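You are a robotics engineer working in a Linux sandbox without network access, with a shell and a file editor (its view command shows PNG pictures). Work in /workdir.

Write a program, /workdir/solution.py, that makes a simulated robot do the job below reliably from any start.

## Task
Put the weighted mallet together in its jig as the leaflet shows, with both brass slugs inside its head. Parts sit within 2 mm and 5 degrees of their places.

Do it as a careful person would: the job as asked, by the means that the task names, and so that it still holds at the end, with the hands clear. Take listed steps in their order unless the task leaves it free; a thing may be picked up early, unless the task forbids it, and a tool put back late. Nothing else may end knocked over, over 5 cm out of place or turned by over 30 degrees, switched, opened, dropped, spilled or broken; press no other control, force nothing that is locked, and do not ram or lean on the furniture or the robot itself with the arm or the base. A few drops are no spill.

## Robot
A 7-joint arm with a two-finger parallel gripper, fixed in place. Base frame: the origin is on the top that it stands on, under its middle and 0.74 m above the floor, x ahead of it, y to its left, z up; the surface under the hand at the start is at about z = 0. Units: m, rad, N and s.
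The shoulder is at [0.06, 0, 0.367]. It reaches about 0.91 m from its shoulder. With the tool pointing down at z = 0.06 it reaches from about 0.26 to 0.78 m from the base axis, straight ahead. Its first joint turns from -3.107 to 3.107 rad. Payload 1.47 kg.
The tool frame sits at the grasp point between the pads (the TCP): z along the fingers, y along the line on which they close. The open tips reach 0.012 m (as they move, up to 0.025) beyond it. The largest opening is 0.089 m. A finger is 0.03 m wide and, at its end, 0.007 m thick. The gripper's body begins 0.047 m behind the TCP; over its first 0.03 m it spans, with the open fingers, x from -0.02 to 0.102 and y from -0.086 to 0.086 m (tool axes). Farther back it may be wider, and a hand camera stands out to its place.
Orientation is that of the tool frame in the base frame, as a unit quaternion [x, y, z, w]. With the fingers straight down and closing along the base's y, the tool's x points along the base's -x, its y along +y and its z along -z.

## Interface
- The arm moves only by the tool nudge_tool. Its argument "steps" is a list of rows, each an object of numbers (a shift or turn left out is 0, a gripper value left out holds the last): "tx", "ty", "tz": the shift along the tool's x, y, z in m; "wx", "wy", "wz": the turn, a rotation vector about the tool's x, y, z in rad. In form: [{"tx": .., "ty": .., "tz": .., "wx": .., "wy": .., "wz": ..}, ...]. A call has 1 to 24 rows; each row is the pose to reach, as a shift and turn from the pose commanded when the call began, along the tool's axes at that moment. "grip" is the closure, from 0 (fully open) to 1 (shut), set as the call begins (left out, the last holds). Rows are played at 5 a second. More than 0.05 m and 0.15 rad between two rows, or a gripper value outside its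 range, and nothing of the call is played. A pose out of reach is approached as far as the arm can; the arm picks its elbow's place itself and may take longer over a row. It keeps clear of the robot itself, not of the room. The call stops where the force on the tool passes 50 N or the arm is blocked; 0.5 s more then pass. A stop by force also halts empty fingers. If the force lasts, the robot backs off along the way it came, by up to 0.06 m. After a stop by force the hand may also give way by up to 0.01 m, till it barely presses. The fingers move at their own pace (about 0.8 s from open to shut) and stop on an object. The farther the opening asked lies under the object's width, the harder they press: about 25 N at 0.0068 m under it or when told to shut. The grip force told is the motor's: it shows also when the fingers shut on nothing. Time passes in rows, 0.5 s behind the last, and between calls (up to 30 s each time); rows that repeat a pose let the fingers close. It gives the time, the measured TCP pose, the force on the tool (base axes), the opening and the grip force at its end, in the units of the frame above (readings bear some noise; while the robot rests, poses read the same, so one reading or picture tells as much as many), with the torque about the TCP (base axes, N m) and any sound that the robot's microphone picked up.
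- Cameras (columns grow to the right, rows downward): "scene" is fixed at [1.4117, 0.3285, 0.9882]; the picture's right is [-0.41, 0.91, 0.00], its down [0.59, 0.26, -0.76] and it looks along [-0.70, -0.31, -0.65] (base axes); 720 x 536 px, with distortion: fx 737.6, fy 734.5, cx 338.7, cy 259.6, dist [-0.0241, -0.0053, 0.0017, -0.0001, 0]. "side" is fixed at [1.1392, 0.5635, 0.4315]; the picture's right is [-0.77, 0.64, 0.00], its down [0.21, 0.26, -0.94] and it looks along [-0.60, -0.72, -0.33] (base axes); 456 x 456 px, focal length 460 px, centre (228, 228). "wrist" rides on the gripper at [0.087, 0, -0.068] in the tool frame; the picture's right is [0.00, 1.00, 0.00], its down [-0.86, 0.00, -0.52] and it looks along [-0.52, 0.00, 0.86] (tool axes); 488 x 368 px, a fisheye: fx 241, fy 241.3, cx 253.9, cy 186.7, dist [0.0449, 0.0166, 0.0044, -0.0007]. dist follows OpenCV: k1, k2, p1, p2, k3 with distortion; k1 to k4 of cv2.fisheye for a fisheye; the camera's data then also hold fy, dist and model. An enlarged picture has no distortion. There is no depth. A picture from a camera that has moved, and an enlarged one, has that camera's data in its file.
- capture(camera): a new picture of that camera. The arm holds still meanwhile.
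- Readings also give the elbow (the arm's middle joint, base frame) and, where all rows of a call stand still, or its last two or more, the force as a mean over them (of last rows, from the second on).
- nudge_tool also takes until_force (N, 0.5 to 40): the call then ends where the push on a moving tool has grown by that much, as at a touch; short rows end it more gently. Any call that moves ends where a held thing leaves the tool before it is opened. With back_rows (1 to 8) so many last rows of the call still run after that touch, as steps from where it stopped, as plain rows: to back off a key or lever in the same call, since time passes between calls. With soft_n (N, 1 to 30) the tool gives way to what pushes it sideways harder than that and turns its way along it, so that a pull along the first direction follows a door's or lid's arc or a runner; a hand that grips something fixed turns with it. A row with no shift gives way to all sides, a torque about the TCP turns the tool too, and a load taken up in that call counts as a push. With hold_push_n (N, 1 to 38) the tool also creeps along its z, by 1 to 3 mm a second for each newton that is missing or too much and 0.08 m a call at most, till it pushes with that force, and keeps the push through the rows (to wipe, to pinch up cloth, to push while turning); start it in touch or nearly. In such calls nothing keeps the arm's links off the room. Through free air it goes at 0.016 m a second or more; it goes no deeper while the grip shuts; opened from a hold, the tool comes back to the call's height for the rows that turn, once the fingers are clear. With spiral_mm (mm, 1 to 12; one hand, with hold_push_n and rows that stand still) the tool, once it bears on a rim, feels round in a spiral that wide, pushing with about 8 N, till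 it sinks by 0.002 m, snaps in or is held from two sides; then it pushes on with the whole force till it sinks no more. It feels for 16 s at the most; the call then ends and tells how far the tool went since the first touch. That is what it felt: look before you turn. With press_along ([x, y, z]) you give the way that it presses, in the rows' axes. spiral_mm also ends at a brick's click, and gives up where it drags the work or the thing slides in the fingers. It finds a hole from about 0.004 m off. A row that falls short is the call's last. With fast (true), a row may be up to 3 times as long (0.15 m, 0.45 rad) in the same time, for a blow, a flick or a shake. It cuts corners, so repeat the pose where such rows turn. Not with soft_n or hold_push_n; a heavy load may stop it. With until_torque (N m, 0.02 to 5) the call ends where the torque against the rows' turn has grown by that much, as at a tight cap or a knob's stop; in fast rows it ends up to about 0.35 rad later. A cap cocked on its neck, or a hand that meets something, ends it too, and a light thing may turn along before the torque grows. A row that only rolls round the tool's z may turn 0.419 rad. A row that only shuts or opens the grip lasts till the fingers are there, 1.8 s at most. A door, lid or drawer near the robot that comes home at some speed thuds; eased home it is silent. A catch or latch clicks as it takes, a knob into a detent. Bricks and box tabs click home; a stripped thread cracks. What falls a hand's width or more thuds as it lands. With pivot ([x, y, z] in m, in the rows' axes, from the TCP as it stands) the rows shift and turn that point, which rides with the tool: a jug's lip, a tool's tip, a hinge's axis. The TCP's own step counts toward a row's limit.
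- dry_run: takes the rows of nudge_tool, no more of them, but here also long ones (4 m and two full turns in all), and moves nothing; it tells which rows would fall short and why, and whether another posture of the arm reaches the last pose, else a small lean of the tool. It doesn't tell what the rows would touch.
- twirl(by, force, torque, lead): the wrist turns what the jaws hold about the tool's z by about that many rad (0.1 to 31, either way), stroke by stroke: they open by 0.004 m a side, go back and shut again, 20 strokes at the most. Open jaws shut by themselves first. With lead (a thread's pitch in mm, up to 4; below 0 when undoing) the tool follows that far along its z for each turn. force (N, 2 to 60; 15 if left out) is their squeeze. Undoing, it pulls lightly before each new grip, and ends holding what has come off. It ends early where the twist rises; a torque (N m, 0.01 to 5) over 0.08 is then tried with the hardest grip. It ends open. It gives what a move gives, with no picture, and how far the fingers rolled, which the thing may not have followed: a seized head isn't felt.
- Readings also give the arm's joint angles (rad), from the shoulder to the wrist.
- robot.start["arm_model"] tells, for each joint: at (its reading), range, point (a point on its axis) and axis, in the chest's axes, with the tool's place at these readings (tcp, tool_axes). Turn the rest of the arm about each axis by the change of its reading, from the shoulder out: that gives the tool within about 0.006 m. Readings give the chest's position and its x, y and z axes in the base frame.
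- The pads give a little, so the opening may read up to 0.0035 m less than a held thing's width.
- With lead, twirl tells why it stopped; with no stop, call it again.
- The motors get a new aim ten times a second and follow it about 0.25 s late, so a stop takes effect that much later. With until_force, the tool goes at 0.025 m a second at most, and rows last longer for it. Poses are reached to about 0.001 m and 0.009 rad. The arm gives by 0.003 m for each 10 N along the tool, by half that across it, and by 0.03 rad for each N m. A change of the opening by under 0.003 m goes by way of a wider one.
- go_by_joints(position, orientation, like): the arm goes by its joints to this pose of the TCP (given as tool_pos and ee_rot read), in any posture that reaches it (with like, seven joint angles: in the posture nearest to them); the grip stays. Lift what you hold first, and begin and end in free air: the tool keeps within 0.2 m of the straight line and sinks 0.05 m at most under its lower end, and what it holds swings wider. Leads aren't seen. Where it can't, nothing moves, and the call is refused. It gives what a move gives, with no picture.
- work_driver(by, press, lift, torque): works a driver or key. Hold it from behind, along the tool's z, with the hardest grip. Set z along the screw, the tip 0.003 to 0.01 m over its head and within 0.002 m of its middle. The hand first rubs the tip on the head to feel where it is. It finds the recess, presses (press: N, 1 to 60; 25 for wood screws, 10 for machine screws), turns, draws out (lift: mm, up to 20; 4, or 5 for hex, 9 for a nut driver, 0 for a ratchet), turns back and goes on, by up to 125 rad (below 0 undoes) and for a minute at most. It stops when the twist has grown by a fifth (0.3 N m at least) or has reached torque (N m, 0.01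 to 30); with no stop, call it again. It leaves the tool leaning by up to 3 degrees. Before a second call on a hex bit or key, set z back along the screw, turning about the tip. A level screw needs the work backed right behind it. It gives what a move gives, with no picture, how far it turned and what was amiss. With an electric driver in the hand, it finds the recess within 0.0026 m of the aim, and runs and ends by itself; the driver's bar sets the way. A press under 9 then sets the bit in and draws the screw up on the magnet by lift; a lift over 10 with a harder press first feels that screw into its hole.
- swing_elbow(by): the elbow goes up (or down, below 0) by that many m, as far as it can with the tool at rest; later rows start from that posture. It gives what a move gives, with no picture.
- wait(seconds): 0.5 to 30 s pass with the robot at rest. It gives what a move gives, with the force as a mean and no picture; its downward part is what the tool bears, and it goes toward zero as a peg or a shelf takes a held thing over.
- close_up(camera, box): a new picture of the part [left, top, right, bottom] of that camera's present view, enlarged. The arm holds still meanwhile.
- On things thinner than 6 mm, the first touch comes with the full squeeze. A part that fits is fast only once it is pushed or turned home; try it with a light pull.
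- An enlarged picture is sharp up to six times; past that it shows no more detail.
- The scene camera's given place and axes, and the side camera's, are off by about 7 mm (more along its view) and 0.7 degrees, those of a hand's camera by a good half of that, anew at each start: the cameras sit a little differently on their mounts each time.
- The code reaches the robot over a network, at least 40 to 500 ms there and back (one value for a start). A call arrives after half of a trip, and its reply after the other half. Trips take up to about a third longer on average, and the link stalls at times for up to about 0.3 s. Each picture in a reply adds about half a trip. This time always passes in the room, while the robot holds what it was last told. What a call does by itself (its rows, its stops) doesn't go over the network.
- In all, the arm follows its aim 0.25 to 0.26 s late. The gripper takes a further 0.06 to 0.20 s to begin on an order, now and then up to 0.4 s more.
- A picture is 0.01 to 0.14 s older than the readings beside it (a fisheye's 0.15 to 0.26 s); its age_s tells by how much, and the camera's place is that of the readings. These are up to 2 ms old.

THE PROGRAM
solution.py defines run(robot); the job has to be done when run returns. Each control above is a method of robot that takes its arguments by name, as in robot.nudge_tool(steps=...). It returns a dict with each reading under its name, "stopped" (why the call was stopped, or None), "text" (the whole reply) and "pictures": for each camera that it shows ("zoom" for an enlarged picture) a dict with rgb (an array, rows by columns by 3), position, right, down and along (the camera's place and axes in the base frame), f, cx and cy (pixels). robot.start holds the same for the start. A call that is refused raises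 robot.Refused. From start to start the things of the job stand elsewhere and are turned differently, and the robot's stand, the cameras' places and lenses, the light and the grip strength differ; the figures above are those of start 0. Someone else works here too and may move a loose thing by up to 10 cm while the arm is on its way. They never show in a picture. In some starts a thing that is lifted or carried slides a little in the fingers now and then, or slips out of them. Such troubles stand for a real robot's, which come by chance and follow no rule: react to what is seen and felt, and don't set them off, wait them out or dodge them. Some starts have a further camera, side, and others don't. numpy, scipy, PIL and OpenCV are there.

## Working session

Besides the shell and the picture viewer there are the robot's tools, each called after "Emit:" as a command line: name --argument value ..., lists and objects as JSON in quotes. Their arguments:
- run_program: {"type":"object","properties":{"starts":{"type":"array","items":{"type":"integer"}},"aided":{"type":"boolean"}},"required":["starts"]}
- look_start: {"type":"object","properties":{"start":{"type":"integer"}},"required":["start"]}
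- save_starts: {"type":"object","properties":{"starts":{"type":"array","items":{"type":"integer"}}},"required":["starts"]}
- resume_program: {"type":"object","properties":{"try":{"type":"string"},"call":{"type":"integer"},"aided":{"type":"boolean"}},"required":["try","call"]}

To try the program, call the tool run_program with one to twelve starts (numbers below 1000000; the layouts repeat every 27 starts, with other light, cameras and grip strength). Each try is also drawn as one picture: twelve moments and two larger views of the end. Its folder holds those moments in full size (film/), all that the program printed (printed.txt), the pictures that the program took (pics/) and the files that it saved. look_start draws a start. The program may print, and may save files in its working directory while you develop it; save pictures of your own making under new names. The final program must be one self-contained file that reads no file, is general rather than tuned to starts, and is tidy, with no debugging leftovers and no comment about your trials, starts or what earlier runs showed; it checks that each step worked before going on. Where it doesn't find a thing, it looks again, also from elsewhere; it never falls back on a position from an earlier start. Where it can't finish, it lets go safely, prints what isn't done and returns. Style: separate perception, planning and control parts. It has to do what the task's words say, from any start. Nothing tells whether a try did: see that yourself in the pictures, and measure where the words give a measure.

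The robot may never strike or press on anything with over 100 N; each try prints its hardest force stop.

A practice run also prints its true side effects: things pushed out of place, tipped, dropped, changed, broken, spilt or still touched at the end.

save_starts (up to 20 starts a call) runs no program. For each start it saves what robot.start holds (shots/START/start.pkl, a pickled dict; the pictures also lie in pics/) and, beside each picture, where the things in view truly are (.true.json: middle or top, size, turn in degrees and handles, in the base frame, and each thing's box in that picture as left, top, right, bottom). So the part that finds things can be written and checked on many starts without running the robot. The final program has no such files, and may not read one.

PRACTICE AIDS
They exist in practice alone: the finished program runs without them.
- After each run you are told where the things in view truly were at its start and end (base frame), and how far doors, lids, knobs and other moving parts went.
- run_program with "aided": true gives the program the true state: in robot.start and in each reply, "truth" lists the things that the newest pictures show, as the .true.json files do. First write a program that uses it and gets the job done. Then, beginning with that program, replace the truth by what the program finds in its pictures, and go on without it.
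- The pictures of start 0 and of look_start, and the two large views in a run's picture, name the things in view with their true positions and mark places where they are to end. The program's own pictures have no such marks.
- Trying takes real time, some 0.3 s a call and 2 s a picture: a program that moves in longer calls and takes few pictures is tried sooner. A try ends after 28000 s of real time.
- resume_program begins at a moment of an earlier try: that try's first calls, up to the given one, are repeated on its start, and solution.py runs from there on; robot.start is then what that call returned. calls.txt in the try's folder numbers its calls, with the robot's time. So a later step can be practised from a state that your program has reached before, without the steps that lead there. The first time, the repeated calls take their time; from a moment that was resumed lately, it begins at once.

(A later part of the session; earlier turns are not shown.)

```bash
cd /workdir && cat src/e_eyes.py src/f_kinematics.py
```

```text
# =============================================================================
# Perception: using the cameras and keeping the world up to date
# =============================================================================

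class Eyes:
    """Takes pictures and enters what they show into the world. It never moves the arm."""

    def __init__(self, robot, arm, kinematics, world):
        self.robot, self.arm, self.kinematics, self.world = robot, arm, kinematics, world
        self.mount, self.mount_doubt = np.eye(4), 0.012
        self.sightings = []
        self.tints = {}
        self.first = {camera: self._view(camera, picture) for camera, picture in robot.start['pictures'].items()}
        self.overviews = list(self.first.values())

    # ---- pictures

    def _view(self, camera, picture, is_enlarged=False):
        """A view from a picture. A camera's first few wide pictures tell its colour cast."""
        given = self.arm.pose @ CAMERA_MOUNT
        _, centres, radii = self.kinematics.link_balls(self.arm.joints)
        blinds = STAND + [Box(pose_of(centre), np.zeros(3), 0.85 * radius) for centre, radius in zip(centres[0], radii)]
        blinds += [box.at(self.arm.pose) for box in hand_blinds(self.arm.opening)]
        if camera == 'wrist':
            view = View(picture, given @ self.mount @ inverse(given), blinds, self.mount_doubt)
        else:
            view = View(picture, np.eye(4), [box.grown(0.01) for box in blinds], 0.025)
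        if not is_enlarged and len(self.tints.setdefault(camera, [])) < 5:
            self.tints[camera].append(view.bench_tint())
        view.camera, view.is_enlarged = camera, is_enlarged
        view.balance(np.median(self.tints[camera], 0))
        return view

    def wide(self, camera='wrist'):
        return self._view(camera, self.robot.capture(camera=camera)['pictures'][camera])

    def corrected(self, view):
        """A wide view of the hand's camera, set right by what is now known of its mount."""
        view.pose, view.doubt = view.given_pose @ self.mount, self.mount_doubt
        return view

    def close(self, points, camera='wrist', margin=0.008):
        """An enlarged view of these points, or None if they are outside the camera's picture."""
        lens = copy.copy(self.first[camera])
        if camera == 'wrist':
            lens.pose = self.arm.pose @ CAMERA_MOUNT @ self.mount
        size = np.array([lens.width, lens.height])
        pixels = lens.project(points)
        low, high = np.clip(pixels.min(0), 0, size), np.clip(pixels.max(0), 0, size)
        if np.any(high - low < 1):
            return None
        half = np.max(high - low) / 2 + margin * lens.focal[0] / np.linalg.norm(points.mean(0) - lens.eye)
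        half = np.minimum(max(half, 36), size / 2)
        middle = np.clip((low + high) / 2, half, size - half)
        box = [int(value) for value in np.r_[middle - half, middle + half]]
        return self._view(camera, self.robot.close_up(camera=camera, box=box)['pictures']['zoom'], is_enlarged=True)

    # ---- the jig and its surroundings

    def spot_jig(self, views):
        pose, score = max((find_jig(view) for view in views), key=lambda found: found[1])
        if score > 0.3:
            self.world.jig = pose
        return score > 0.3

    def spot_backdrop(self, views):
        """Enters wall and leaflet; tells whether the leaflet's outline was plain to see."""
        near = [view for view in views if view.doubt < 0.01]
        fit = find_leaflet(near if len(near) > 2 else views, self.world.jig)
        is_plain = fit.count > 60 and fit.support > 0.4
        if is_plain or self.world.leaflet is None:
            self.world.leaflet = fit.pose
            self.world.wall = find_wall(views, fit.pose) if is_plain else None
        return is_plain

    def sight_jig(self, wide):
        """Measures the jig from the present pose, and from all such views the hand camera's mount."""
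        guess = self.world.jig
        if not self.sightings:
            found, score = find_jig(wide)
            guess = found if score > 0.3 else guess
        corners = moved(guess, STOPS.corners)
        views = [wide] + list(filter(None, [self.close(corners[:-8], margin=0.02)]))
        blinds = self.world.backdrop() + [box for thing in self.world.things() for box in thing.boxes()]
        guess = fit_resting(STOPS, guess, views, 0.004 + self.mount_doubt, blinds).pose
        fit = fit_outline(STOPS, guess, views, [0.02] * 3 + [0.05] * 3, blinds=blinds, reach=0.004)
        if fit.count < 80 or fit.support < 0.5:
            return False
        self.sightings.append((wide.given_pose, wide.pose, fit))
        self.mount, self.world.jig, doubt = solve_mount(self.sightings, self.world.jig)
        self.mount_doubt = min(2.5 * doubt, 0.012)
        return True

    def is_bench(self, points):
        """At which of these points the overviews showed bench."""
        return sum((2 * view.looks(points, 'bench') - 1) * view.shows(points, self.world.backdrop())
                   for view in self.overviews) > 0

    def bench_points(self):
        """Points just over the bench and the jig, all over the part of it where the job's things may lie."""
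        steps = np.arange(-0.88, 0.89, 0.04)
        points = np.array([point for point in grid(steps, steps, [0]) + SHOULDER * (1, 1, 0)
                           if self.world.is_workplace(point)])
        is_bench = self.is_bench(points)
        points = points[np.linalg.norm(points[:, None] - points[is_bench], axis=2).min(1) < 0.06] + Z * 0.016
        return points[np.min([box.distance(points) for box in STAND + self.world.backdrop()], axis=0) > 0.02]

    # ---- the loose things

    def scan(self, view):
        """Checks the known things against a wide view, and enters those that it newly shows."""
        world = self.world
        for thing in filter(None, [world.rack] + world.loose):
            if view.camera == 'wrist' and not self._is_still_there(thing, view):
                world.forget(thing)
        wanted = [shape for shape in (CHEEK, CORE, HANDLE, SLUG, DOWEL)
                  if world.missing(shape) and not (world.fallen and world.fallen.shape is shape)]
        if DOWEL in wanted:
            self._enter_dowels(view)
        for shape in wanted:
            if shape is not DOWEL:
                self._enter_parts(shape, view)

    def _is_still_there(self, thing, view):
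        """Whether the view leaves a thing standing, if not quite where it was; it is moved if it shows it better."""
        distance = np.linalg.norm(thing.position - view.eye)
        blinds, doubt = self.world.blinds(but=[thing]), view.doubt + 0.006 * distance
        share, seen = presence(view, thing.shape, thing.pose, blinds)
        if thing.shape.size.min() * view.focal[0] / distance < 9 or seen < 0.4:
            return True
        if share > 0.8 and (doubt > thing.doubt or len(self.world.companions(thing)) > 1):
            return True
        fit = fit_resting(thing.shape, thing.pose, [view], 0.005 + thing.doubt + view.doubt, blinds)
        if presence(view, thing.shape, fit.pose, blinds)[0] < 0.6:
            return False
        if fit.support > 0.5 and thing is not self.world.rack:
            thing.pose, thing.doubt = fit.pose, doubt
        return True

    def _enter_dowels(self, view):
        """Finds the rack if need be, and the dowels that stand in it."""
        world = self.world
        pose = world.rack.pose if world.rack else spot_rack(view, world)
        if pose is None or not view.shows(pose[:3, 3], world.backdrop())[0]:
            return
        rack = world.rack or Thing(RACK, pose, 0.01)
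        slots = [slot for slot in RACK_SLOTS if not any(gap(pose @ slot, thing.pose)[0] < 0.02 for thing in world.loose)]
        if world.rack and not any(presence(view, DOWEL, pose @ slot, rack.boxes())[0] > 0.3 for slot in slots):
            return
        close = self.close(moved(pose, np.vstack([RACK.corners, RACK.corners + Z * 0.04])), view.camera, 0.02)
        if close is None:
            return
        dowels = [box for slot in RACK_SLOTS for box in DOWEL.boxes_at(pose @ slot)]
        fit = fit_resting(RACK, pose, [close], 0.012, world.blinds(but=[rack]) + dowels)
        if fit.count < 20 or fit.support < 0.35:
            return
        rack.pose, rack.doubt = fit.pose, view.doubt + 0.006 * np.linalg.norm(rack.position - view.eye)
        for slot in slots:
            blinds = world.blinds(but=[rack]) + rack.boxes()
            fit = fit_resting(DOWEL, rack.pose @ slot, [close], 0.006, blinds)
            share, seen = presence(close, DOWEL, fit.pose, blinds)
            if share > 0.7 and seen > 0.4 and gap(fit.pose, rack.pose @ slot)[0] < 0.008 and world.missing(DOWEL):
                world.rack = rack
                world.loose.append(Thing(DOWEL, fit.pose, rack.doubt))

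    def _enter_parts(self, shape, view):
        world, radius = self.world, shape.size.max() / 2
        blobs = [blob for blob in blobs_in(view, shape, world) if stands_free(view, blob.place, radius, world)]
        for blob in sorted(blobs, key=lambda blob: np.linalg.norm(blob.place - view.eye))[:6]:
            if not world.missing(shape):
                break
            if np.count_nonzero(blob.mask) > 400 and match_blob(view, shape, blob, world)[1] < 0.45:
                continue
            outline = np.argwhere(blob.mask & ~ndimage.binary_erosion(blob.mask))[:, ::-1]
            close = self.close(view.on_level(outline, blob.place[2]), view.camera, 0.015)
            pose, score = self._best_match(shape, close, blob.place)
            if score > 0.72:
                world.loose.append(Thing(shape, pose, view.doubt + 0.004 * np.linalg.norm(blob.place - view.eye)))

    def _best_match(self, shape, view, place, but=()):
        blobs = [] if view is None else blobs_in(view, shape, self.world, but)
        return max((match_blob(view, shape, blob, self.world, but) for blob in blobs
                    if np.linalg.norm((blob.place - place)[:2]) < 0.015 + shape.size.max() / 3),
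                   key=lambda match: match[1], default=(None, 0.0))

    def measure(self, thing, wide):
        """Takes a loose part's exact pose from close by; tells whether that worked."""
        shape, blinds = thing.shape, self.world.blinds(but=[thing])
        close = self.close(moved(thing.pose, shape.corners), margin=0.012)
        if close is None:
            return False
        views = [close, wide] if shape.size.max() > 0.1 else [close]
        fit = fit_resting(shape, thing.pose, views, 0.004 + thing.doubt, blinds)
        if fit.support < 0.7 and not self.world.is_racked(thing):
            pose, score = self._best_match(shape, views[-1], thing.position, but=[thing])
            if score > 0.6:
                fit = max(fit, fit_resting(shape, pose, views, 0.004, blinds), key=lambda option: option.support)
        if fit.count < 20 or fit.support < 0.5 or presence(close, shape, fit.pose, blinds)[0] < 0.7:
            share, seen = presence(close, shape, thing.pose, blinds)
            return thing.doubt <= self.mount_doubt and (share > 0.85 or seen < 0.2)
        by = fit.pose[:3, 3] - thing.position
        for other in self.world.companions(thing):
            other.pose, other.doubt = shifted(other.pose, by), min(other.doubt, 0.002)
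        thing.pose, thing.doubt = fit.pose, self.mount_doubt
        return True

    def suspects(self, shape, wide):
        """The places at which a wide view shows something of the shape's colour that is not known."""
        blobs = blobs_in(wide, shape, self.world, least=0.15)
        return [blob.place for blob in sorted(blobs, key=lambda blob: -blob.area)
                if stands_free(wide, blob.place, shape.size.max() / 2, self.world)]

    def around(self, shape, place):
        """An enlarged view of all that a part lying about this place can cover."""
        reach = shape.size.max() / 2 + 0.02
        return self.close(place + np.vstack([circle(reach, 0), circle(reach, 0.05)]))

    def fallen(self, shape, place, views):
        """The part that lies about this place, however tilted; or None."""
        fit = fit_fallen(shape, place, views, self.world)
        shares, seen = np.array([presence(view, shape, fit.pose, self.world.blinds()) for view in views]).T
        if fit.count < 50 or fit.support < 0.55 or shares @ seen < 0.7 * seen.sum() or shape.lowest(fit.pose) < -0.0025:
            return None
        return Thing(shape, fit.pose, self.mount_doubt)

    # ---- parts in the hand and in the jig

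    def _views_of(self, shape, pose):
        close = self.close(moved(pose, shape.corners), margin=0.012)
        return [] if close is None else [close, self.wide()] if shape.size.max() > 0.1 else [close]

    def held(self, shape, in_hand):
        """The pose in the tool's frame of the part that is held about so, or None if it isn't to be made out."""
        tool = self.arm.pose
        views = self._views_of(shape, tool @ in_hand)
        if not views:
            return None
        fit = fit_held(shape, tool @ in_hand, tool[:3, :3], views, self.world)
        return inverse(tool) @ fit.pose if fit.count >= 20 and fit.support > 0.45 else None

    def seated(self, shape, seat):
        """The pose of the part that sits at this seat in the jig, or None if there is none or it isn't home."""
        views = self._views_of(shape, seat)
        return fit_seated(shape, seat, views, self.world) if views else None
# =============================================================================
# Planning: the arm's kinematics and the room that it needs
# =============================================================================

TOOL_DOWN = np.diag([-1.0, 1.0, -1.0])
JOINT_WEIGHTS = np.array([0.6, 0.6, 0.4, 0.4, 0.2, 0.2, 0.1])      # about how far a radian moves the hand
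JOINT_MARGIN = 0.2
CRUISE_MARGIN = 0.011


class Kinematics:
    """Works on many postures at once: joints are arrays of n by 7, poses of n by 4 by 4."""

    def __init__(self, start):
        model, chest = start['arm_model'], np.array(start['chest position'])
        self.known = np.array(model['at'])
        self.low, self.high = np.array(model['range']).T
        self.points, self.axes = np.array(model['point']) + chest, unit(model['axis'])
        self.skews = np.array([np.cross(np.eye(3), axis) for axis in self.axes])
        self.tool = pose_of(model['tcp'] + chest, Rotation.from_matrix(np.transpose(model['tool_axes'])).as_matrix())

    def forward(self, joints):
        """The tool's poses, and a point on each joint's axis with that axis."""
        change = np.atleast_2d(joints) - self.known
        count = len(change)
        rotation, shift = np.tile(np.eye(3), (count, 1, 1)), np.zeros((count, 3))
        points, axes = np.empty((2, count, 7, 3))
        sines, versines = np.sin(change)[..., None, None], 1 - np.cos(change)[..., None, None]
        for k, skew in enumerate(self.skews):
            points[:, k], axes[:, k] = rotation @ self.points[k] + shift, rotation @ self.axes[k]
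            rotation = rotation @ (np.eye(3) + sines[:, k] * skew + versines[:, k] * (skew @ skew))
            shift = points[:, k] - rotation @ self.points[k]
        tools = np.tile(np.eye(4), (count, 1, 1))
        tools[:, :3, :3], tools[:, :3, 3] = rotation @ self.tool[:3, :3], rotation @ self.tool[:3, 3] + shift
        return tools, points, axes

    def _jacobians(self, joints):
        tools, points, axes = self.forward(joints)
        return tools, np.concatenate([np.cross(axes, tools[:, None, :3, 3] - points), 0.3 * axes], 2).swapaxes(1, 2)

    def solve(self, goals, seeds, rounds=14, wrap=False):
        """Postures near the seeds for these poses of the tool, and which of them get there."""
        joints = np.array(seeds, float)
        for _ in range(rounds):
            tools, jacobians = self._jacobians(joints)
            left = goals[..., :3, :3] @ tools[:, :3, :3].swapaxes(1, 2)
            axis = (left - left.swapaxes(1, 2))[:, [2, 0, 1], [1, 2, 0]] / 2
            angle = np.arctan2(np.linalg.norm(axis, axis=1), (np.trace(left, axis1=1, axis2=2) - 1) / 2)
            error = np.c_[goals[..., :3, 3] - tools[:, :3, 3], 0.3 * unit(axis) * angle[:, None]]
            damped = jacobians @ jacobians.swapaxes(1, 2) + 2e-4 * np.eye(6)
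            step = (jacobians.swapaxes(1, 2) @ np.linalg.solve(damped, error[..., None]))[..., 0]
            joints += step * np.minimum(1, 0.5 / (np.abs(step).max(1, keepdims=True) + 1e-9))
            if wrap:
                joints[:, 6] = (joints[:, 6] + np.pi) % (2 * np.pi) - np.pi
            joints = np.clip(joints, self.low + JOINT_MARGIN, self.high - JOINT_MARGIN)
        return joints, np.linalg.norm(error, axis=1) < 0.0007

    def postures(self, goals):
        """Postures with the elbow up for each pose of the tool: the pose's number and the joints."""
        variants = np.array([(0, 0), (0.4, 0), (-0.4, 0), (0.9, -0.7), (-0.9, 0.7), (0, 1.6), (0, -1.6)])
        numbers = np.repeat(np.arange(len(goals)), 2 * len(variants))
        swivel, forearm = np.tile(variants, (2 * len(goals), 1)).T
        wrist = goals[numbers, :3, 3] - 0.247 * goals[numbers, :3, 2] - SHOULDER
        far = np.clip((np.hypot(wrist[:, 0], wrist[:, 1]) - 0.3) / 0.4, 0, 1)
        seeds = np.column_stack([np.arctan2(wrist[:, 1], wrist[:, 0]) - 0.7 * swivel, 1.2 * far - 0.2, swivel,
                                 2.6 - 1.7 * far, forearm, np.full(len(far), 0.9), np.zeros(len(far))])
        across = self.forward(seeds)[0][:, :3, :2].swapaxes(1, 2) @ goals[numbers, :3, :1]
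        roll = np.arctan2(across[:, 1, 0], across[:, 0, 0])
        other_end = np.tile(np.repeat([False, True], len(variants)), len(goals))
        seeds[:, 6] = np.where(other_end, -2.5 * np.sign(roll), roll)
        useful = ~other_end | (np.abs(roll) > 2)
        joints, reached = self.solve(goals[numbers[useful]], seeds[useful], rounds=24)
        return numbers[useful][reached], joints[reached]

    def strain(self, joints):
        """How awkward the postures are: near a joint's limit, near a dead point, twisted or bent back."""
        spare = np.minimum(joints - self.low, self.high - joints)
        weakest = np.linalg.svd(self._jacobians(joints)[1], compute_uv=False)[:, -1]
        return (3 * np.maximum(0.45 - spare, 0).sum(1) + 15 * np.maximum(0.09 - weakest, 0)
                + 0.15 * np.abs(joints[:, [2, 4]]).sum(1) + 1.0 * (joints[:, 5] < 0))

    def link_balls(self, joints):
        """The tool's poses, and the centres and radii of balls that cover the arm."""
        tools, points, axes = self.forward(joints)
        shoulder, upper, elbow, wrist, flange = (points[:, k] for k in (1, 2, 3, 5, 6))
        knee, knuckle = wrist - 0.22 * axes[:, 4], flange - 0.097 * axes[:, 6]
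        balls = [(shoulder + 0.7 * (upper - shoulder), 0.075), (upper, 0.08), (elbow, 0.085),
                 ((elbow + knee) / 2, 0.07), (knee, 0.06), (wrist + 0.67 * (knee - wrist), 0.06),
                 (wrist + 0.33 * (knee - wrist), 0.07), (wrist, 0.075), (knuckle, 0.06),
                 ((knuckle + flange) / 2, 0.055), (flange, 0.05)]
        return tools, np.stack([centre for centre, _ in balls], 1), np.array([radius for _, radius in balls])


def finger_balls(opening):
    """Rows of (x, y, z, radius) in the tool's frame that cover the fingers."""
    half, tip, share = opening / 2, tip_reach(opening), opening / FULL_OPENING
    knuckle = np.array([0, 0.047 + 0.025 * share, -0.045 - 0.022 * share])
    root = np.array([0, half + 0.008, tip - 0.045])
    finger = balls_of(
        (grid(np.linspace(-0.0115, 0.0115, 5), [half + 0.0035], tip - np.linspace(0.0035, 0.0335, 4)), 0.0035),
        (grid((-PAD_HALF_WIDTH, PAD_HALF_WIDTH), (half, half + PAD_THICKNESS), [tip]), 0),
        (grid([0], [half + 0.007], tip - np.array([0.016, 0.026, 0.036])), 0.0075),
        (np.linspace(root, knuckle, 4), 0.014))
    return np.vstack([finger, finger * (1, -1, 1, 1)])


def balls_of(*groups):
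    return np.vstack([np.c_[centres, np.full(len(centres), radius)] for centres, radius in groups])


BODY_BALLS = balls_of(
    (grid([0], (-0.035, -0.012, 0.012, 0.035), [-0.067]), 0.024), (grid([0], (-0.045, 0.045), [-0.08]), 0.023),
    (grid([0], (-0.016, 0.016), (-0.1, -0.135)), 0.042), (grid([-0.04], [0], (-0.095, -0.118)), 0.025),
    ([(0.086, 0, -0.07)], 0.027), ([(0.07, 0, -0.095), (0.05, 0, -0.117)], 0.017))


def hand_balls(opening):
    return np.vstack([finger_balls(opening), BODY_BALLS])


def part_balls(shape, pose):
    """Rows of (x, y, z, radius) that fill a part at this pose."""
    groups = []
    for box in shape.boxes_at(pose):
        half = box.half + box.rounding
        radius = half.min()
        steps = [np.linspace(radius - h, h - radius, min(int(np.ceil(h / radius)), 6)) for h in half]
        groups.append((moved(box.pose, grid(*steps)), radius))
    return balls_of(*groups)


class Room:
    """Boxes that the robot has to keep clear of."""

    def __init__(self, boxes, cruise_level=0.0):
        self.boxes, self.cruise_floor = boxes, cruise_level - CRUISE_MARGIN
        self.bounds = np.array([(box.corners().min(0) - 0.02, box.corners().max(0) + 0.02) for box in boxes])

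    @staticmethod
    def of(world, but=()):
        return Room([box.grown(0.002) for box in STAND] + [box.grown(0.001) for box in world.fixtures()]
                    + [box.grown(world.backdrop_doubt) for box in world.backdrop()]
                    + [box.widened(min(thing.doubt, 0.004)) for thing in world.things(but) for box in thing.boxes()],
                    world.cruise_level)

    def clearance(self, centres, radii, floor=0.0):
        """For each of n sets of m balls: how far, up to 0.02 m, it is from all boxes and from the floor."""
        room = np.minimum(centres[..., 2] - floor - radii, 0.02)
        radii = np.broadcast_to(radii, room.shape)
        lows, highs = (centres - radii[..., None]).min(0), (centres + radii[..., None]).max(0)
        near = np.all((lows < self.bounds[:, 1:]) & (highs > self.bounds[:, :1]), axis=2)
        for k in np.flatnonzero(near.any(1)):
            some = near[k]
            room[:, some] = np.minimum(room[:, some], self.boxes[k].distance(centres[:, some]) - radii[:, some])
        return room.min(1)

    def for_hand(self, tools, balls, floor=0.0):
        centres = balls[:, :3] @ tools[:, :3, :3].swapaxes(1, 2) + tools[:, None, :3, 3]
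        return self.clearance(centres, balls[:, 3], floor)

    def for_arm(self, kinematics, joints):
        return self.clearance(*kinematics.link_balls(joints)[1:], floor=0.005) - 0.003

    def for_cruise(self, kinematics, joints, balls):
        tools, centres, radii = kinematics.link_balls(joints)
        return np.minimum(self.for_hand(tools, balls, self.cruise_floor),
                          self.clearance(centres, radii, 0.015)) - CRUISE_MARGIN
```

```bash
cd /workdir && cat src/g_planning.py
```

```text
# =============================================================================
# Planning: holds, ways in and out, routes and places to look from
# =============================================================================

GRASP_PLAY, TIGHT_PLAY, RELEASE_PLAY = 0.007, 0.003, 0.004
GRIP_STATIONS = {CHEEK: (0, 0.018, -0.018, 0.035, -0.035), CORE: (0, 0.008, -0.008), DOWEL: (0, 0.016, -0.016),
                 SLUG: (0, 0.006, -0.006, 0.01, -0.01, 0.014, -0.014), HANDLE: (0, -0.01, 0.015, 0.03)}
POST_STATIONS = (0, 0.006, -0.006, 0.012, -0.012)
PAD_POINTS = grid(np.linspace(-PAD_HALF_WIDTH, PAD_HALF_WIDTH, 15), [0], np.linspace(-PAD_LENGTH, 0, 19))
SELF_MARGIN = 0.011     # the robot does not go nearer to its own stand than about this


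@dataclass(eq=False)
class Hold:
    pose: np.ndarray        # of the tool, in the part's frame
    width: float
    play: float             # between each finger and the part, when they are open
    cost: float = 0.0
    is_square: bool = True  # the pads lie flat on the part

    @property
    def opening(self):
        return self.width + 2 * self.play


@dataclass(eq=False)
class Access:
    """A way for the hand to come to a part at its berth, or to bring it there."""
    hold: Hold
    part: np.ndarray        # the part's pose, in the one of its like turns that the hold refers to
    path: np.ndarray        # the tool's poses: hovering, at the entry, at the berth
    joints: np.ndarray      # when hovering
    cost: float


@dataclass
class Lookout:
    pose: np.ndarray
    joints: np.ndarray
    cost: float


def holds_of(shape, pose, awkward=False):
    """Holds for a part that rests in this pose, the best first.

    awkward adds those for a tight spot: with little play, leaning sideways, or by a rod's two ends.
    """
    up = upmost_axis(pose)
    is_post = shape.is_round and up[2] != 0
    axes = [Y] if is_post else [axis for axis in np.eye(3) if not axis @ up and shape.extent(axis) < 0.07
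                                and (awkward or not (shape.is_round and axis[2]))]
    sides = (1,) if sum(up @ same[:3, :3] @ up > 0.99 for same in shape.turns) > 1 else (1, -1)
    deepest = shape.extent(up) - (0.0013 if shape.is_round else 0.0025)
    depths = {min(depth, deepest) for depth in ((0.0105, 0.021, 0.032) if is_post else (0.0105, 0.0215))}
    stances = [(tilt * DEG, 0) for tilt in range(-70, 71, 10)]
    if awkward and not shape.is_round:
        stances += itertools.product((0, -20 * DEG, 20 * DEG), np.array([15, -15, 22, -22]) * DEG)
    holds = [_hold(shape, up, axis * side, *stance, depth, station)
             for axis, side, stance, depth, station in itertools.product(
                 axes, sides, stances, depths, POST_STATIONS if is_post else GRIP_STATIONS[shape])]
    holds = list(filter(None, holds))
    if awkward:
        holds += [replace(hold, play=TIGHT_PLAY, cost=hold.cost + 1) for hold in holds if hold.is_square]
    return sorted(holds, key=lambda hold: hold.cost)


def _hold(shape, up, across, tilt, roll, depth, station):
    """The hold with the fingers closing along across, and their lowest corner so deep under the part's top."""
    along = np.abs(np.cross(across, up))
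    width, height, length = (shape.extent(axis) for axis in (across, up, along))
    rotation = np.column_stack([np.cross(across, -up), across, -up]) @ turn(Y * tilt) @ turn(X * roll)
    width = width * np.cos(roll) + 0.4 * height * abs(np.sin(roll))
    tip = tip_reach(width)
    pad = (PAD_POINTS + Z * tip) @ rotation.T
    level = height / 2 - depth - (pad @ up).min() + (width / 2 + GRASP_PLAY + 0.004) * abs(np.sin(roll))
    beside = pad[pad @ up + level < height / 2]
    if not len(beside):
        return None
    middle = beside.mean(0)
    pose = pose_of(up * level + along * (station - middle @ along) - across * (middle @ across), rotation)
    steps = np.linspace(-0.5, 0.5, 57)
    face = (np.outer(steps * shape.size[2], Z) if shape.is_round and not across[2] else
            grid(steps[::4] * min(length, 0.14), steps[::4] * height) @ np.array([along, up]))
    x, _, z = moved(inverse(pose), face).T
    border = 0.001 if shape.is_round and not up[2] else 0.0025
    contact = face[(np.abs(x) < PAD_HALF_WIDTH - border) & (z < tip - border) & (z > tip - PAD_LENGTH)]
    extent = np.sqrt(12 * contact.var(0).sum()) if len(contact) > 2 else 0
    body = min(np.min(box.distance(moved(pose, BODY_BALLS[:, :3])) - BODY_BALLS[:, 3]) for box in shape.boxes)
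    if extent < 0.0045 or body < 0:
        return None
    cost = (0.6 * (tilt / (30 * DEG)) ** 2 + 0.008 / extent + 30 * abs(station) + 12 * abs(roll)
            + 0.3 * (depth > 0.03) + 1.0 * (depth < 0.011 and not shape.is_round))
    return Hold(pose, width, GRASP_PLAY, cost, not roll)


def between(poses, step=0.012):
    """Poses in small steps along straight lines through these, which are all turned alike."""
    return np.array([shifted(a, (b[:3, 3] - a[:3, 3]) * share) for a, b in zip(poses, poses[1:])
                     for share in np.linspace(0, 1, int(gap(a, b)[0] / step) + 2)])


class Planner:
    def __init__(self, kinematics, world):
        self.kinematics, self.world = kinematics, world
        self.stand = Room(STAND)
        self.barred = []        # poses of the tool at which something has failed
        self.random = np.random.default_rng(0)

    # ---- taking a part and putting it down

    def access(self, shape, berth, hold, room, near):
        """The best way for the hand to be at the berth with this hold, coming from the posture near; or None."""
        parts = berth.pose @ np.array(shape.turns)
        tools = parts @ hold.pose
        wrists = tools[:, :3, 3] - 0.247 * tools[:, :3, 2]
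        possible = (tools[:, 2, 2] < -0.3) & (np.linalg.norm(wrists - SHOULDER, axis=1) < 0.73)
        possible[possible] = [not self._is_barred(tool) for tool in tools[possible]]
        hand = np.vstack([finger_balls(hold.width), hand_balls(hold.opening)])
        if possible.any():
            possible[possible] = room.for_hand(tools[possible], hand, 0.001) > 0
        if not possible.any():
            return None
        parts, tools = parts[possible], tools[possible]
        numbers, joints = self.kinematics.postures(tools)
        costs = (self.kinematics.strain(joints) + 0.5 * distance_of(near, joints)
                 + self._tightness(tools, hand, room)[numbers])
        loaded = np.vstack([hand_balls(hold.opening), part_balls(shape, inverse(hold.pose))])
        paths, best = {}, None
        for k in np.argsort(costs):
            number = numbers[k]
            if best and costs[k] > best.cost - 0.2:
                break
            if number not in paths:
                paths[number] = self._way_out(tools[number], berth.rise, hand, loaded, room)
            hover = None if paths[number] is None else self._follow(paths[number], joints[k], loaded, room)
            if hover is not None:
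                cost = (costs[k] + max(np.diff(self.kinematics.strain(np.array([joints[k], hover])))[0], 0)
                        + self._tightness(between(paths[number]), hand, room).max()
                        - self._tightness(tools[[number]], hand, room)[0])
                if not best or cost < best.cost:
                    best = Access(hold, parts[number], paths[number], hover, cost)
        return best

    def _is_barred(self, tool):
        return any(is_near(tool, pose, 0.006, 8 * DEG) for pose in self.barred)

    def _tightness(self, tools, hand, room):
        """A cost for coming near to things, and a higher one for coming near to the robot's stand."""
        return (150 * np.maximum(0.004 - room.for_hand(tools, hand, -1), 0)
                + 800 * np.maximum(SELF_MARGIN - self.stand.for_hand(tools, hand, -1), 0))

    def _way_out(self, tool, rise, hand, loaded, room):
        """Hovering pose, entry and berth for the tool; from the entry it goes up or back along the fingers."""
        entry = shifted(tool, Z * rise)
        if room.for_hand(between([tool, entry], 0.005), hand).min() < 0:
            return None
        options = []
        for way in (Z, unit(Z - tool[:3, 2]), -tool[:3, 2]):
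            line = np.tile(entry, (22, 1, 1))
            line[:, :3, 3] += np.outer(np.arange(22) * 0.008, way)
            is_open = np.cumprod(room.for_hand(line, loaded) > 0).astype(bool)
            is_free = room.for_hand(line, loaded, room.cruise_floor) > CRUISE_MARGIN + 0.003
            if np.any(is_open & is_free):
                end = np.argmax(is_open & is_free)
                options.append((self._tightness(line[:end + 1], hand, room).max() + 0.02 * end, line[end]))
            if tool[2, 2] < -0.999:
                break
        return np.array([min(options, key=lambda option: option[0])[1], entry, tool]) if options else None

    def _follow(self, path, joints, loaded, room):
        """The posture at the hovering end of a path, given the one at its berth; None if the arm can't follow."""
        postures, reached = self.kinematics.solve(path, np.tile(joints, (len(path), 1)), rounds=9)
        works = (reached.all() and np.abs(postures - joints).max() < 0.9 and room.for_arm(self.kinematics, postures).min() > 0
                 and room.for_cruise(self.kinematics, postures[:1], loaded)[0] > 0)
        return postures[0] if works else None

    def berth_of(self, thing):
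        """The berth of a loose thing: it has to rise till it is free of what it lies on or in."""
        rises = np.arange(0.008, 0.06, 0.002)
        room = Room.of(self.world, but=[thing]).for_hand(np.array([shifted(thing.pose, Z * rise) for rise in rises]),
                                                         part_balls(thing.shape, np.eye(4)))
        return Berth(thing.pose, rises[np.argmax(room > 0.002)])

    def move(self, thing, berth, holds=None, but=()):
        """The best pair of accesses for taking a thing and putting it down at the berth, or None."""
        room, source = Room.of(self.world, but=[thing, *but]), self.berth_of(thing)
        best, lowest = None, np.inf
        for hold in holds or holds_of(thing.shape, thing.pose):
            if hold.cost > lowest - 1.5:
                break
            place = self.access(thing.shape, berth, replace(hold, play=RELEASE_PLAY), room, facing(berth.pose))
            if place and hold.cost + place.cost < lowest:
                pick = self.access(thing.shape, source, hold, room, place.joints)
                if pick and hold.cost + pick.cost + place.cost < lowest:
                    best, lowest = (pick, place), hold.cost + pick.cost + place.cost
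        return best

    def detour(self, thing, berth, is_bench):
        """For a part that can't go straight to the berth: a move to a free spot, and the spot.

        If possible it is laid so that it can go on from there; else it is only got out of its corner.
        """
        shape, room, source = thing.shape, Room.of(self.world, but=[thing]), self.berth_of(thing)
        holds = holds_of(shape, thing.pose, awkward=True)
        can_take = functools.cache(lambda hold: self.access(shape, source, hold, room, facing(thing.pose)))
        if not any(map(can_take, holds)):
            return None, None
        rests = [shape.rests[shape is DOWEL], shape.rest_of(thing.pose)]
        for is_last_leg, rest in zip((True, False), rests):
            for spot in itertools.islice(self.free_spots(thing, rest, is_bench), 0, 60, 3):
                is_help = is_last_leg or gap(spot.pose, thing.pose)[0] > 0.07
                plan = is_help and self.move(thing, spot, filter(can_take, holds))
                if plan and (not is_last_leg or self.move(Thing(shape, spot.pose), berth, but=[thing])):
                    return plan, spot
        return None, None

    def free_spots(self, thing, rest, is_bench):
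        """Berths on the bench for a part that rests so: in easy reach and away from all else, the nearest first."""
        room = Room.of(self.world, but=[thing])
        steps = np.arange(-0.6, 0.61, 0.04)
        places = grid(steps, steps) + SHOULDER[:2]
        places = places[np.abs(np.linalg.norm(places - SHOULDER[:2], axis=1) - 0.49) < 0.15]
        places = places[np.argsort(np.linalg.norm(places - thing.position[:2], axis=1))]
        lying = pose_of(rotation=rest)
        balls = part_balls(thing.shape, lying) + (0, 0, 0, 0.025 + 0.015 * thing.shape.is_round)
        yaws = [0] if thing.shape.is_round and rest[2, 2] > 0.7 else np.array([0, 40, -40, 90, -90]) * DEG
        for (x, y), yaw in itertools.product(places, yaws):
            frame = flat_pose(x, y, -thing.shape.lowest(lying), yaw_of(thing.pose) + yaw)
            ground = moved(frame, balls[:, :3])[:, None] * (1, 1, 0) + circle(balls[0, 3] + 0.01, 0, 6)
            if room.for_hand(frame[None], balls, -1)[0] > 0 and is_bench(ground.reshape(-1, 3)).all():
                yield Berth(frame @ lying)

    # ---- getting about

    def route(self, start, goal, balls, but=()):
        """Postures from start to goal between which the joints can move evenly, or None."""
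        room = Room.of(self.world, but)
        ends = np.array([start, goal])
        leeway = np.minimum(room.for_cruise(self.kinematics, ends, balls), 0) - 0.002

        def is_clear(a, b):
            line = np.linspace(nodes[a], nodes[b], int(distance_of(nodes[a], nodes[b]) / 0.015) + 3)
            allowed = min([0] + [leeway[k] for k in (a, b) if k < 2])
            return room.for_cruise(self.kinematics, line, balls).min() >= allowed

        nodes = ends
        for scatter in (0, 0.15, 0.4, 0.8):
            extra = self._waypoints(start, goal, scatter)
            nodes = np.vstack([nodes, extra[room.for_cruise(self.kinematics, extra, balls) > 0.004]])
            lengths = distance_of(nodes[:, None], nodes) + 0.05
            checked = set()
            for _ in range(150):
                earlier = dijkstra(lengths, indices=0, return_predecessors=True)[1]
                if earlier[1] < 0:
                    break
                chain = [1]
                while chain[0]:
                    chain.insert(0, earlier[chain[0]])
                for edge in zip(chain, chain[1:]):
                    if edge not in checked and not is_clear(*edge):
                        lengths[edge] = lengths[edge[::-1]] = 0
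                        break
                    checked.add(edge)
                else:
                    return nodes[chain[1:]]
        return None

    def stages(self, start, route):
        """The route cut into stages on each of which the tool keeps near a straight line."""
        def cut(a, b):
            places = self.kinematics.forward(np.linspace(a, b, 9))[0][:, :3, 3]
            if np.abs(places - np.linspace(places[0], places[-1], 9)).max() < 0.04 and np.abs(b - a).max() < 2.5:
                return [b]
            return cut(a, (a + b) / 2) + cut((a + b) / 2, b)

        return np.array([stage for a, b in zip([start, *route], route) for stage in cut(a, b)])

    def _waypoints(self, start, goal, scatter):
        """Postures about the direct way, with the hand raised and drawn towards a middle reach."""
        shares, lifts, pulls = grid(np.linspace(0, 1, 5), (0.04, 0.1, 0.2, 0.32), (0, 0.5, 1)).T
        seeds = start + shares[:, None] * (goal - start) + scatter * self.random.normal(size=(len(shares), 7))
        tools = self.kinematics.forward(seeds)[0]
        outward = tools[:, :2, 3] - SHOULDER[:2]
        tools[:, :2, 3] += pulls[:, None] * (0.42 * unit(outward) - outward)
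        tools[:, 2, 3] = np.maximum(tools[:, 2, 3], self.world.cruise_level + 0.01) + lifts
        return self.kinematics.solve(tools, seeds, rounds=8)[0]

    def lookouts(self, point, heights):
        """Poses of the empty hand and postures from which its camera sees the point, unhindered."""
        tools, balls = [], np.vstack([finger_balls(0), hand_balls(FULL_OPENING)])
        for height, yaw, tilt in itertools.product(heights, np.arange(0, 360, 20) * DEG, (0, -20 * DEG, 20 * DEG)):
            camera = pose_of(rotation=turn(Z * yaw) @ TOOL_DOWN @ turn(Y * tilt)) @ CAMERA_MOUNT
            sight = camera[:3, :3] @ (0, 0.15, 1)
            camera[:3, 3] = point + sight * height / sight[2]
            if not hidden(camera[:3, 3], point[None], STAND + self.world.backdrop())[0]:
                tools.append(camera @ inverse(CAMERA_MOUNT))
        if not tools:
            return []
        tools = np.array(tools)
        numbers, joints = self.kinematics.postures(tools)
        if not len(numbers):
            return []
        costs = self.kinematics.strain(joints) + 4 * (1 + tools[numbers, 2, 2])
        is_free = Room.of(self.world).for_cruise(self.kinematics, joints, balls) > 0.005
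        return [Lookout(tools[k], posture, cost) for k, posture, cost in zip(numbers[is_free], joints[is_free], costs[is_free])]


def distance_of(a, b):
    """About how far the hand travels between two postures."""
    return np.linalg.norm((a - b) * JOINT_WEIGHTS, axis=-1)


def facing(pose):
    """A plain posture that is turned towards a place."""
    x, y, _ = pose[:3, 3] - SHOULDER
    return np.array([np.arctan2(y, x), 0.3, 0, 2.2, 0, 0.9, 0])
```

```bash
cd /workdir && cat src/h_control.py
```

```text
# =============================================================================
# Control
# =============================================================================

ROWS_PER_CALL = 24
ENTRY_GAP = 0.006       # a part is lined up this far above the point where it goes in
OVERTRAVEL = 0.0012     # a push aims this far beyond a part's seat
ENGAGED = 0.006         # a part that is in this deep is never pulled out again: it would take others along
PUSH_OFFSETS = 0.0012 * np.array([(0, 0), (0, 0), (0, 1), (0, -1), (1, 0), (-1, 0)])
NECK_OFFSETS = 0.0018 * np.vstack([grid((0, -1, 1), (0, 1, -1)), [(-2, 0), (0, 1.7), (0, -1.7)]])


class OutOfReach(Trouble):
    """The arm can't go there."""


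class Arm:
    """Moves the arm and the fingers. Every move is taken from the measured pose."""

    def __init__(self, robot):
        self.robot = robot
        self._read(robot.start)

    def _read(self, reply):
        self.pose = pose_of(reply['tool_pos'], Rotation.from_quat(reply['ee_rot']).as_matrix())
        self.joints = np.array(reply['joint angles'])
        self.opening = reply['gripper_width']
        self.force = np.array(reply.get('mean force', reply['ft_force']))
        self.stopped = reply['stopped']

    def _call(self, control, **arguments):
        try:
            self._read(getattr(self.robot, control)(**arguments))
        except self.robot.Refused as refusal:
            raise OutOfReach(f'the robot refused a move ({refusal})') from None

    def _rows(self, poses):
        twists = [twist_to(np.eye(4), inverse(self.pose) @ pose) for pose in poses]
        return [dict(zip(('tx', 'ty', 'tz', 'wx', 'wy', 'wz'), map(float, twist))) for twist in twists]

    def _steps(self, corners, step):
        poses = []
        for a, b in zip([self.pose] + corners, corners):
            distance, angle = gap(a, b)
            count = int(max(distance / step, angle / 0.1)) + 1
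            poses += [nudged(a, twist_to(a, b) * (k + 1) / count) for k in range(count)]
        return poses

    def can_follow(self, corners):
        return 'would fall short' not in self.robot.dry_run(steps=self._rows(corners))

    def glide(self, corners, step=0.02, **options):
        """Goes along straight lines through the poses; tells whether it got to the last without a stop."""
        poses = self._steps(list(corners), step)
        poses.append(poses[-1])
        for first in range(0, len(poses), ROWS_PER_CALL):
            some = poses[first:first + ROWS_PER_CALL]
            self._call('nudge_tool', steps=self._rows(some), **options)
            if self.stopped:
                return False
            if not is_near(self.pose, some[-1], 0.007, 0.07):
                raise OutOfReach('the arm fell short of its aim')
        return True

    def go_by_joints(self, pose, joints):
        self._call('go_by_joints', position=pose[:3, 3].tolist(), like=joints.tolist(),
                   orientation=Rotation.from_matrix(pose[:3, :3]).as_quat().tolist())

    def set_opening(self, opening):
        """Opens the fingers that wide; with 0 they grip as hard as they can."""
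        self._call('nudge_tool', steps=[{'tz': 0.0}], grip=float(np.clip(1 - opening / FULL_OPENING, 0, 1)))

    def rest(self):
        self._call('wait', seconds=0.5)

    def holds(self, width):
        return max(width - 0.0055, 0.004) < self.opening < width + 0.004


@dataclass
class Load:
    """A part in the hand."""
    shape: Shape
    pose: np.ndarray        # in the tool's frame
    width: float

    def hold(self):
        return Hold(inverse(self.pose), self.width, RELEASE_PLAY)


class Hand:
    """Gets about, takes parts and puts them down, and notices when one leaves the fingers."""

    def __init__(self, arm, eyes, planner, world):
        self.arm, self.eyes, self.planner, self.world = arm, eyes, planner, world
        self.load = None
        self.way_out = []       # poses that lead back up from where the hand is at work

    # ---- getting about

    def balls(self):
        """What the hand takes up, with its load."""
        hand = hand_balls(self.arm.opening)
        return np.vstack([hand, part_balls(self.load.shape, self.load.pose)]) if self.load else hand

    def travel(self, pose, joints):
        route = self.planner.route(self.arm.joints, joints, self.balls())
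        if route is None:
            raise OutOfReach('there is no free way')
        for posture in self.planner.stages(self.arm.joints, route)[:-1]:
            self._go(posture)
        self._go(joints, pose)
        self.arm.rest()
        self.check_load()

    def _go(self, joints, pose=None, halvings=3):
        """Goes one stage; if the robot refuses it, in two halves."""
        try:
            self.arm.go_by_joints(self.planner.kinematics.forward(joints)[0][0] if pose is None else pose, joints)
        except OutOfReach:
            if not halvings:
                raise
            self._go((self.arm.joints + joints) / 2, None, halvings - 1)
            self._go(joints, pose, halvings - 1)
        self._check_move()

    def move(self, poses, step=0.012):
        self.arm.glide(poses, step)
        self._check_move()

    def feel(self, pose, step, force):
        """Goes towards the pose till it meets that force; tells whether it got there."""
        arrived = self.arm.glide([pose], step, until_force=force)
        self.check_load()
        return arrived

    def back_out(self):
        """Goes back up to where the hand can travel."""
        ahead = [pose for pose in self.way_out if pose[2, 3] > self.arm.pose[2, 3] + 0.002]
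        if ahead:
            self.move(ahead)
        self.way_out = []

    def _check_move(self):
        self.check_load()
        if self.arm.stopped:
            raise Trouble(f'the arm was stopped ({self.arm.stopped})')

    def check_load(self):
        if self.load and not self.arm.holds(self.load.width):
            shape = self.load.shape
            self.world.fallen, self.load = Thing(shape, self.arm.pose @ self.load.pose), None
            raise Trouble(f'the {shape.name} has left the fingers')

    # ---- taking a part

    def take(self, thing, pick):
        """Picks a part up; False if that has to be planned anew. A way that has failed is not tried again."""
        try:
            return self._take(thing, pick)
        finally:
            if not self.load:
                self.planner.barred.append(pick.path[2])

    def _take(self, thing, pick):
        self.arm.set_opening(pick.hold.opening)
        self._come_to(pick)
        wide = self.eyes.wide()
        self.eyes.scan(wide)
        if thing not in self.world.loose or not self.eyes.measure(thing, wide):
            self.world.forget(thing)
            return False
        pick = self.planner.access(thing.shape, self.planner.berth_of(thing), pick.hold,
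                                   Room.of(self.world, but=[thing]), self.arm.joints)
        if pick and not is_near(pick.path[0], self.arm.pose, 0.035, 0.3):
            self._come_to(pick)
        if not pick or not self._can_follow(pick):
            return False
        self._grasp(thing, pick)
        return True

    def _come_to(self, access):
        try:
            self.travel(access.path[0], access.joints)
        except OutOfReach:
            self.planner.barred.append(access.path[2])
            raise

    def _can_follow(self, access):
        works = self.arm.can_follow(access.path)
        if not works:
            self.planner.barred.append(access.path[2])
        return works

    def _grasp(self, thing, pick):
        arm, hold, (hover, entry, grasp) = self.arm, pick.hold, pick.path
        self.move([hover], 0.02)
        self.way_out = [entry, hover]
        if not (self.feel(entry, 0.006, 4) and self.feel(grasp, 0.005, 4)) and gap(arm.pose, grasp)[0] > 0.0015:
            self.world.forget(thing)
            raise Trouble(f'the fingers met something on their way to the {thing.shape.name}')
        in_hand = inverse(arm.pose) @ pick.part
        arm.set_opening(0)
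        if not arm.holds(hold.width):
            arm.set_opening(hold.opening)
            self.world.forget(thing)
            raise Trouble(f'the fingers did not close on the {thing.shape.name}')
        self.world.loose.remove(thing)
        self.load = Load(thing.shape, squared(in_hand, hold), hold.width)
        self._leave(pick)

    def _leave(self, access):
        """Leaves a berth by the way that was planned, taken from where the hand is."""
        self.way_out = [shifted(self.arm.pose, pose[:3, 3] - access.path[2, :3, 3]) for pose in access.path[1::-1]]
        self.back_out()

    # ---- putting a part down

    def access_to(self, berth):
        """The way to bring the load to the berth as it is held, or None."""
        return self.planner.access(self.load.shape, berth, self.load.hold(), Room.of(self.world), self.arm.joints)

    def see_load(self):
        """Measures how the load sits in the fingers. A rod can only slide along itself, which does no harm."""
        pose = None if self.load.shape.is_round else self.eyes.held(self.load.shape, self.load.pose)
        if pose is not None:
            self.load.pose = pose

    def bring(self, berth):
        """Carries the load to hover over the berth; gives the access, or None if it can't get there as it is held."""
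        for _ in range(4):
            place, planned = self.access_to(berth), self.load.pose
            if not place:
                return None
            self._come_to(place)
            self.see_load()
            if is_near(planned, self.load.pose, 0.003, 0.06) and self._can_follow(place):
                self.way_out = list(place.path[1::-1])
                return place
        return None

    def tool_for(self, pose):
        """The tool's pose that puts the load at this one."""
        return self.load.shape.nearest_turn(pose, self.arm.pose @ self.load.pose) @ inverse(self.load.pose)

    def let_go(self, place):
        self.arm.set_opening(self.load.hold().opening)
        self.load = None
        self._leave(place)

    def put_down(self, berth):
        """Lays the load on the bench; tells whether it could get there."""
        shape, place = self.load.shape, self.bring(berth)
        if place:
            self.move([self.tool_for(shifted(berth.pose, Z * berth.rise))])
            self.feel(self.tool_for(shifted(berth.pose, -Z * 0.002)), 0.002, 3)
            self.world.loose.append(Thing(shape, berth.pose, 0.004))
            self.let_go(place)
        return place is not None

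    def lay_aside(self):
        """Lays the load on a free spot of the bench; failing that, sets it down gently where the hand is."""
        thing = Thing(self.load.shape, self.arm.pose @ self.load.pose)
        for rest in thing.shape.rests:
            spots = itertools.islice(self.planner.free_spots(thing, rest, self.eyes.is_bench), 60)
            if any(self.put_down(spot) for spot in spots):
                return
        self.way_out = [self.arm.pose]
        self.feel(shifted(self.arm.pose, -Z * (thing.shape.lowest(self.arm.pose @ self.load.pose) + 0.002)), 0.003, 3)
        self.arm.set_opening(self.load.hold().opening)
        self.world.fallen, self.load = thing, None
        self.back_out()

    def insert(self, step, berth):
        """Puts the load into its berth in the jig; tells whether it went in as it is held."""
        place = self.bring(berth)
        if not place:
            return False
        push_in = self._lever_in if step.shape is HANDLE else self._push_in
        if push_in(step, berth):
            self.let_go(place)
            return True
        self.back_out()
        return False

    def _line_up(self, berth):
        self.move([self.tool_for(shifted(berth.pose, Z * berth.rise))])
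        self.see_load()

    def _rise_to(self, level):
        self.move([shifted(self.arm.pose, Z * (level - self.arm.pose[2, 3]))])

    def _push_in(self, step, berth):
        """Lowers a part onto its dowels or into its hole; where it catches, it is tried again a little aside."""
        for offset in PUSH_OFFSETS:
            self._line_up(berth)
            home = self.tool_for(berth.pose @ flat_pose(*offset, 0))
            self.move([shifted(home, Z * berth.rise)])
            self.feel(shifted(home, -Z * OVERTRAVEL * (not step.drop)), 0.002, step.force)
            self.see_load()
            if self._height_over(berth) < max(step.depth - ENGAGED, 0.004):
                return True
            self._rise_to(home[2, 3] + berth.rise)
        return False

    def _lever_in(self, step, berth):
        """Lowers the handle's neck between the cores.

        A neck that catches turns the handle in the fingers till its tail is on the jig's rest. From then
        on the push bears on the neck, and the hand's height tells how far in that is.
        """
        self._line_up(berth)
        for offset in NECK_OFFSETS:
            home = self.tool_for(berth.pose @ flat_pose(*offset, 0))
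            self.move([shifted(home, Z * berth.rise)])
            for _ in range(3):
                self.feel(shifted(home, -Z * OVERTRAVEL), 0.002, step.force)
                height = self.arm.pose[2, 3] - home[2, 3]
                if height < 0.0025:
                    self._centre(berth)
                    return True
                if height > step.depth / 3:
                    break
            self._rise_to(home[2, 3] + berth.rise)
        self.see_load()
        return False

    def _centre(self, berth):
        """Slides the load to the middle of a seat that leaves it room."""
        self.see_load()
        for _ in range(5):
            if np.hypot(*twist_to(self.arm.pose, self.tool_for(berth.pose))[:2]) > 0.0006:
                self.feel(self.tool_for(berth.pose), 0.002, 6)

    def _height_over(self, berth):
        """How far the load's highest corner is above the place that it has at the berth."""
        shape = self.load.shape
        pose = shape.nearest_turn(self.arm.pose @ self.load.pose, berth.pose)
        return np.max(moved(pose, shape.corners)[:, 2] - moved(berth.pose, shape.corners)[:, 2])


def squared(in_hand, hold):
    """A part's pose in the tool's frame, once the pads have centred it and turned it flat to them."""
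    if not hold.is_square:
        return in_hand
    planned = inverse(hold.pose)
    return nudged(planned, twist_to(planned, in_hand) * (1, 0, 1, 0, 1, 0))
```

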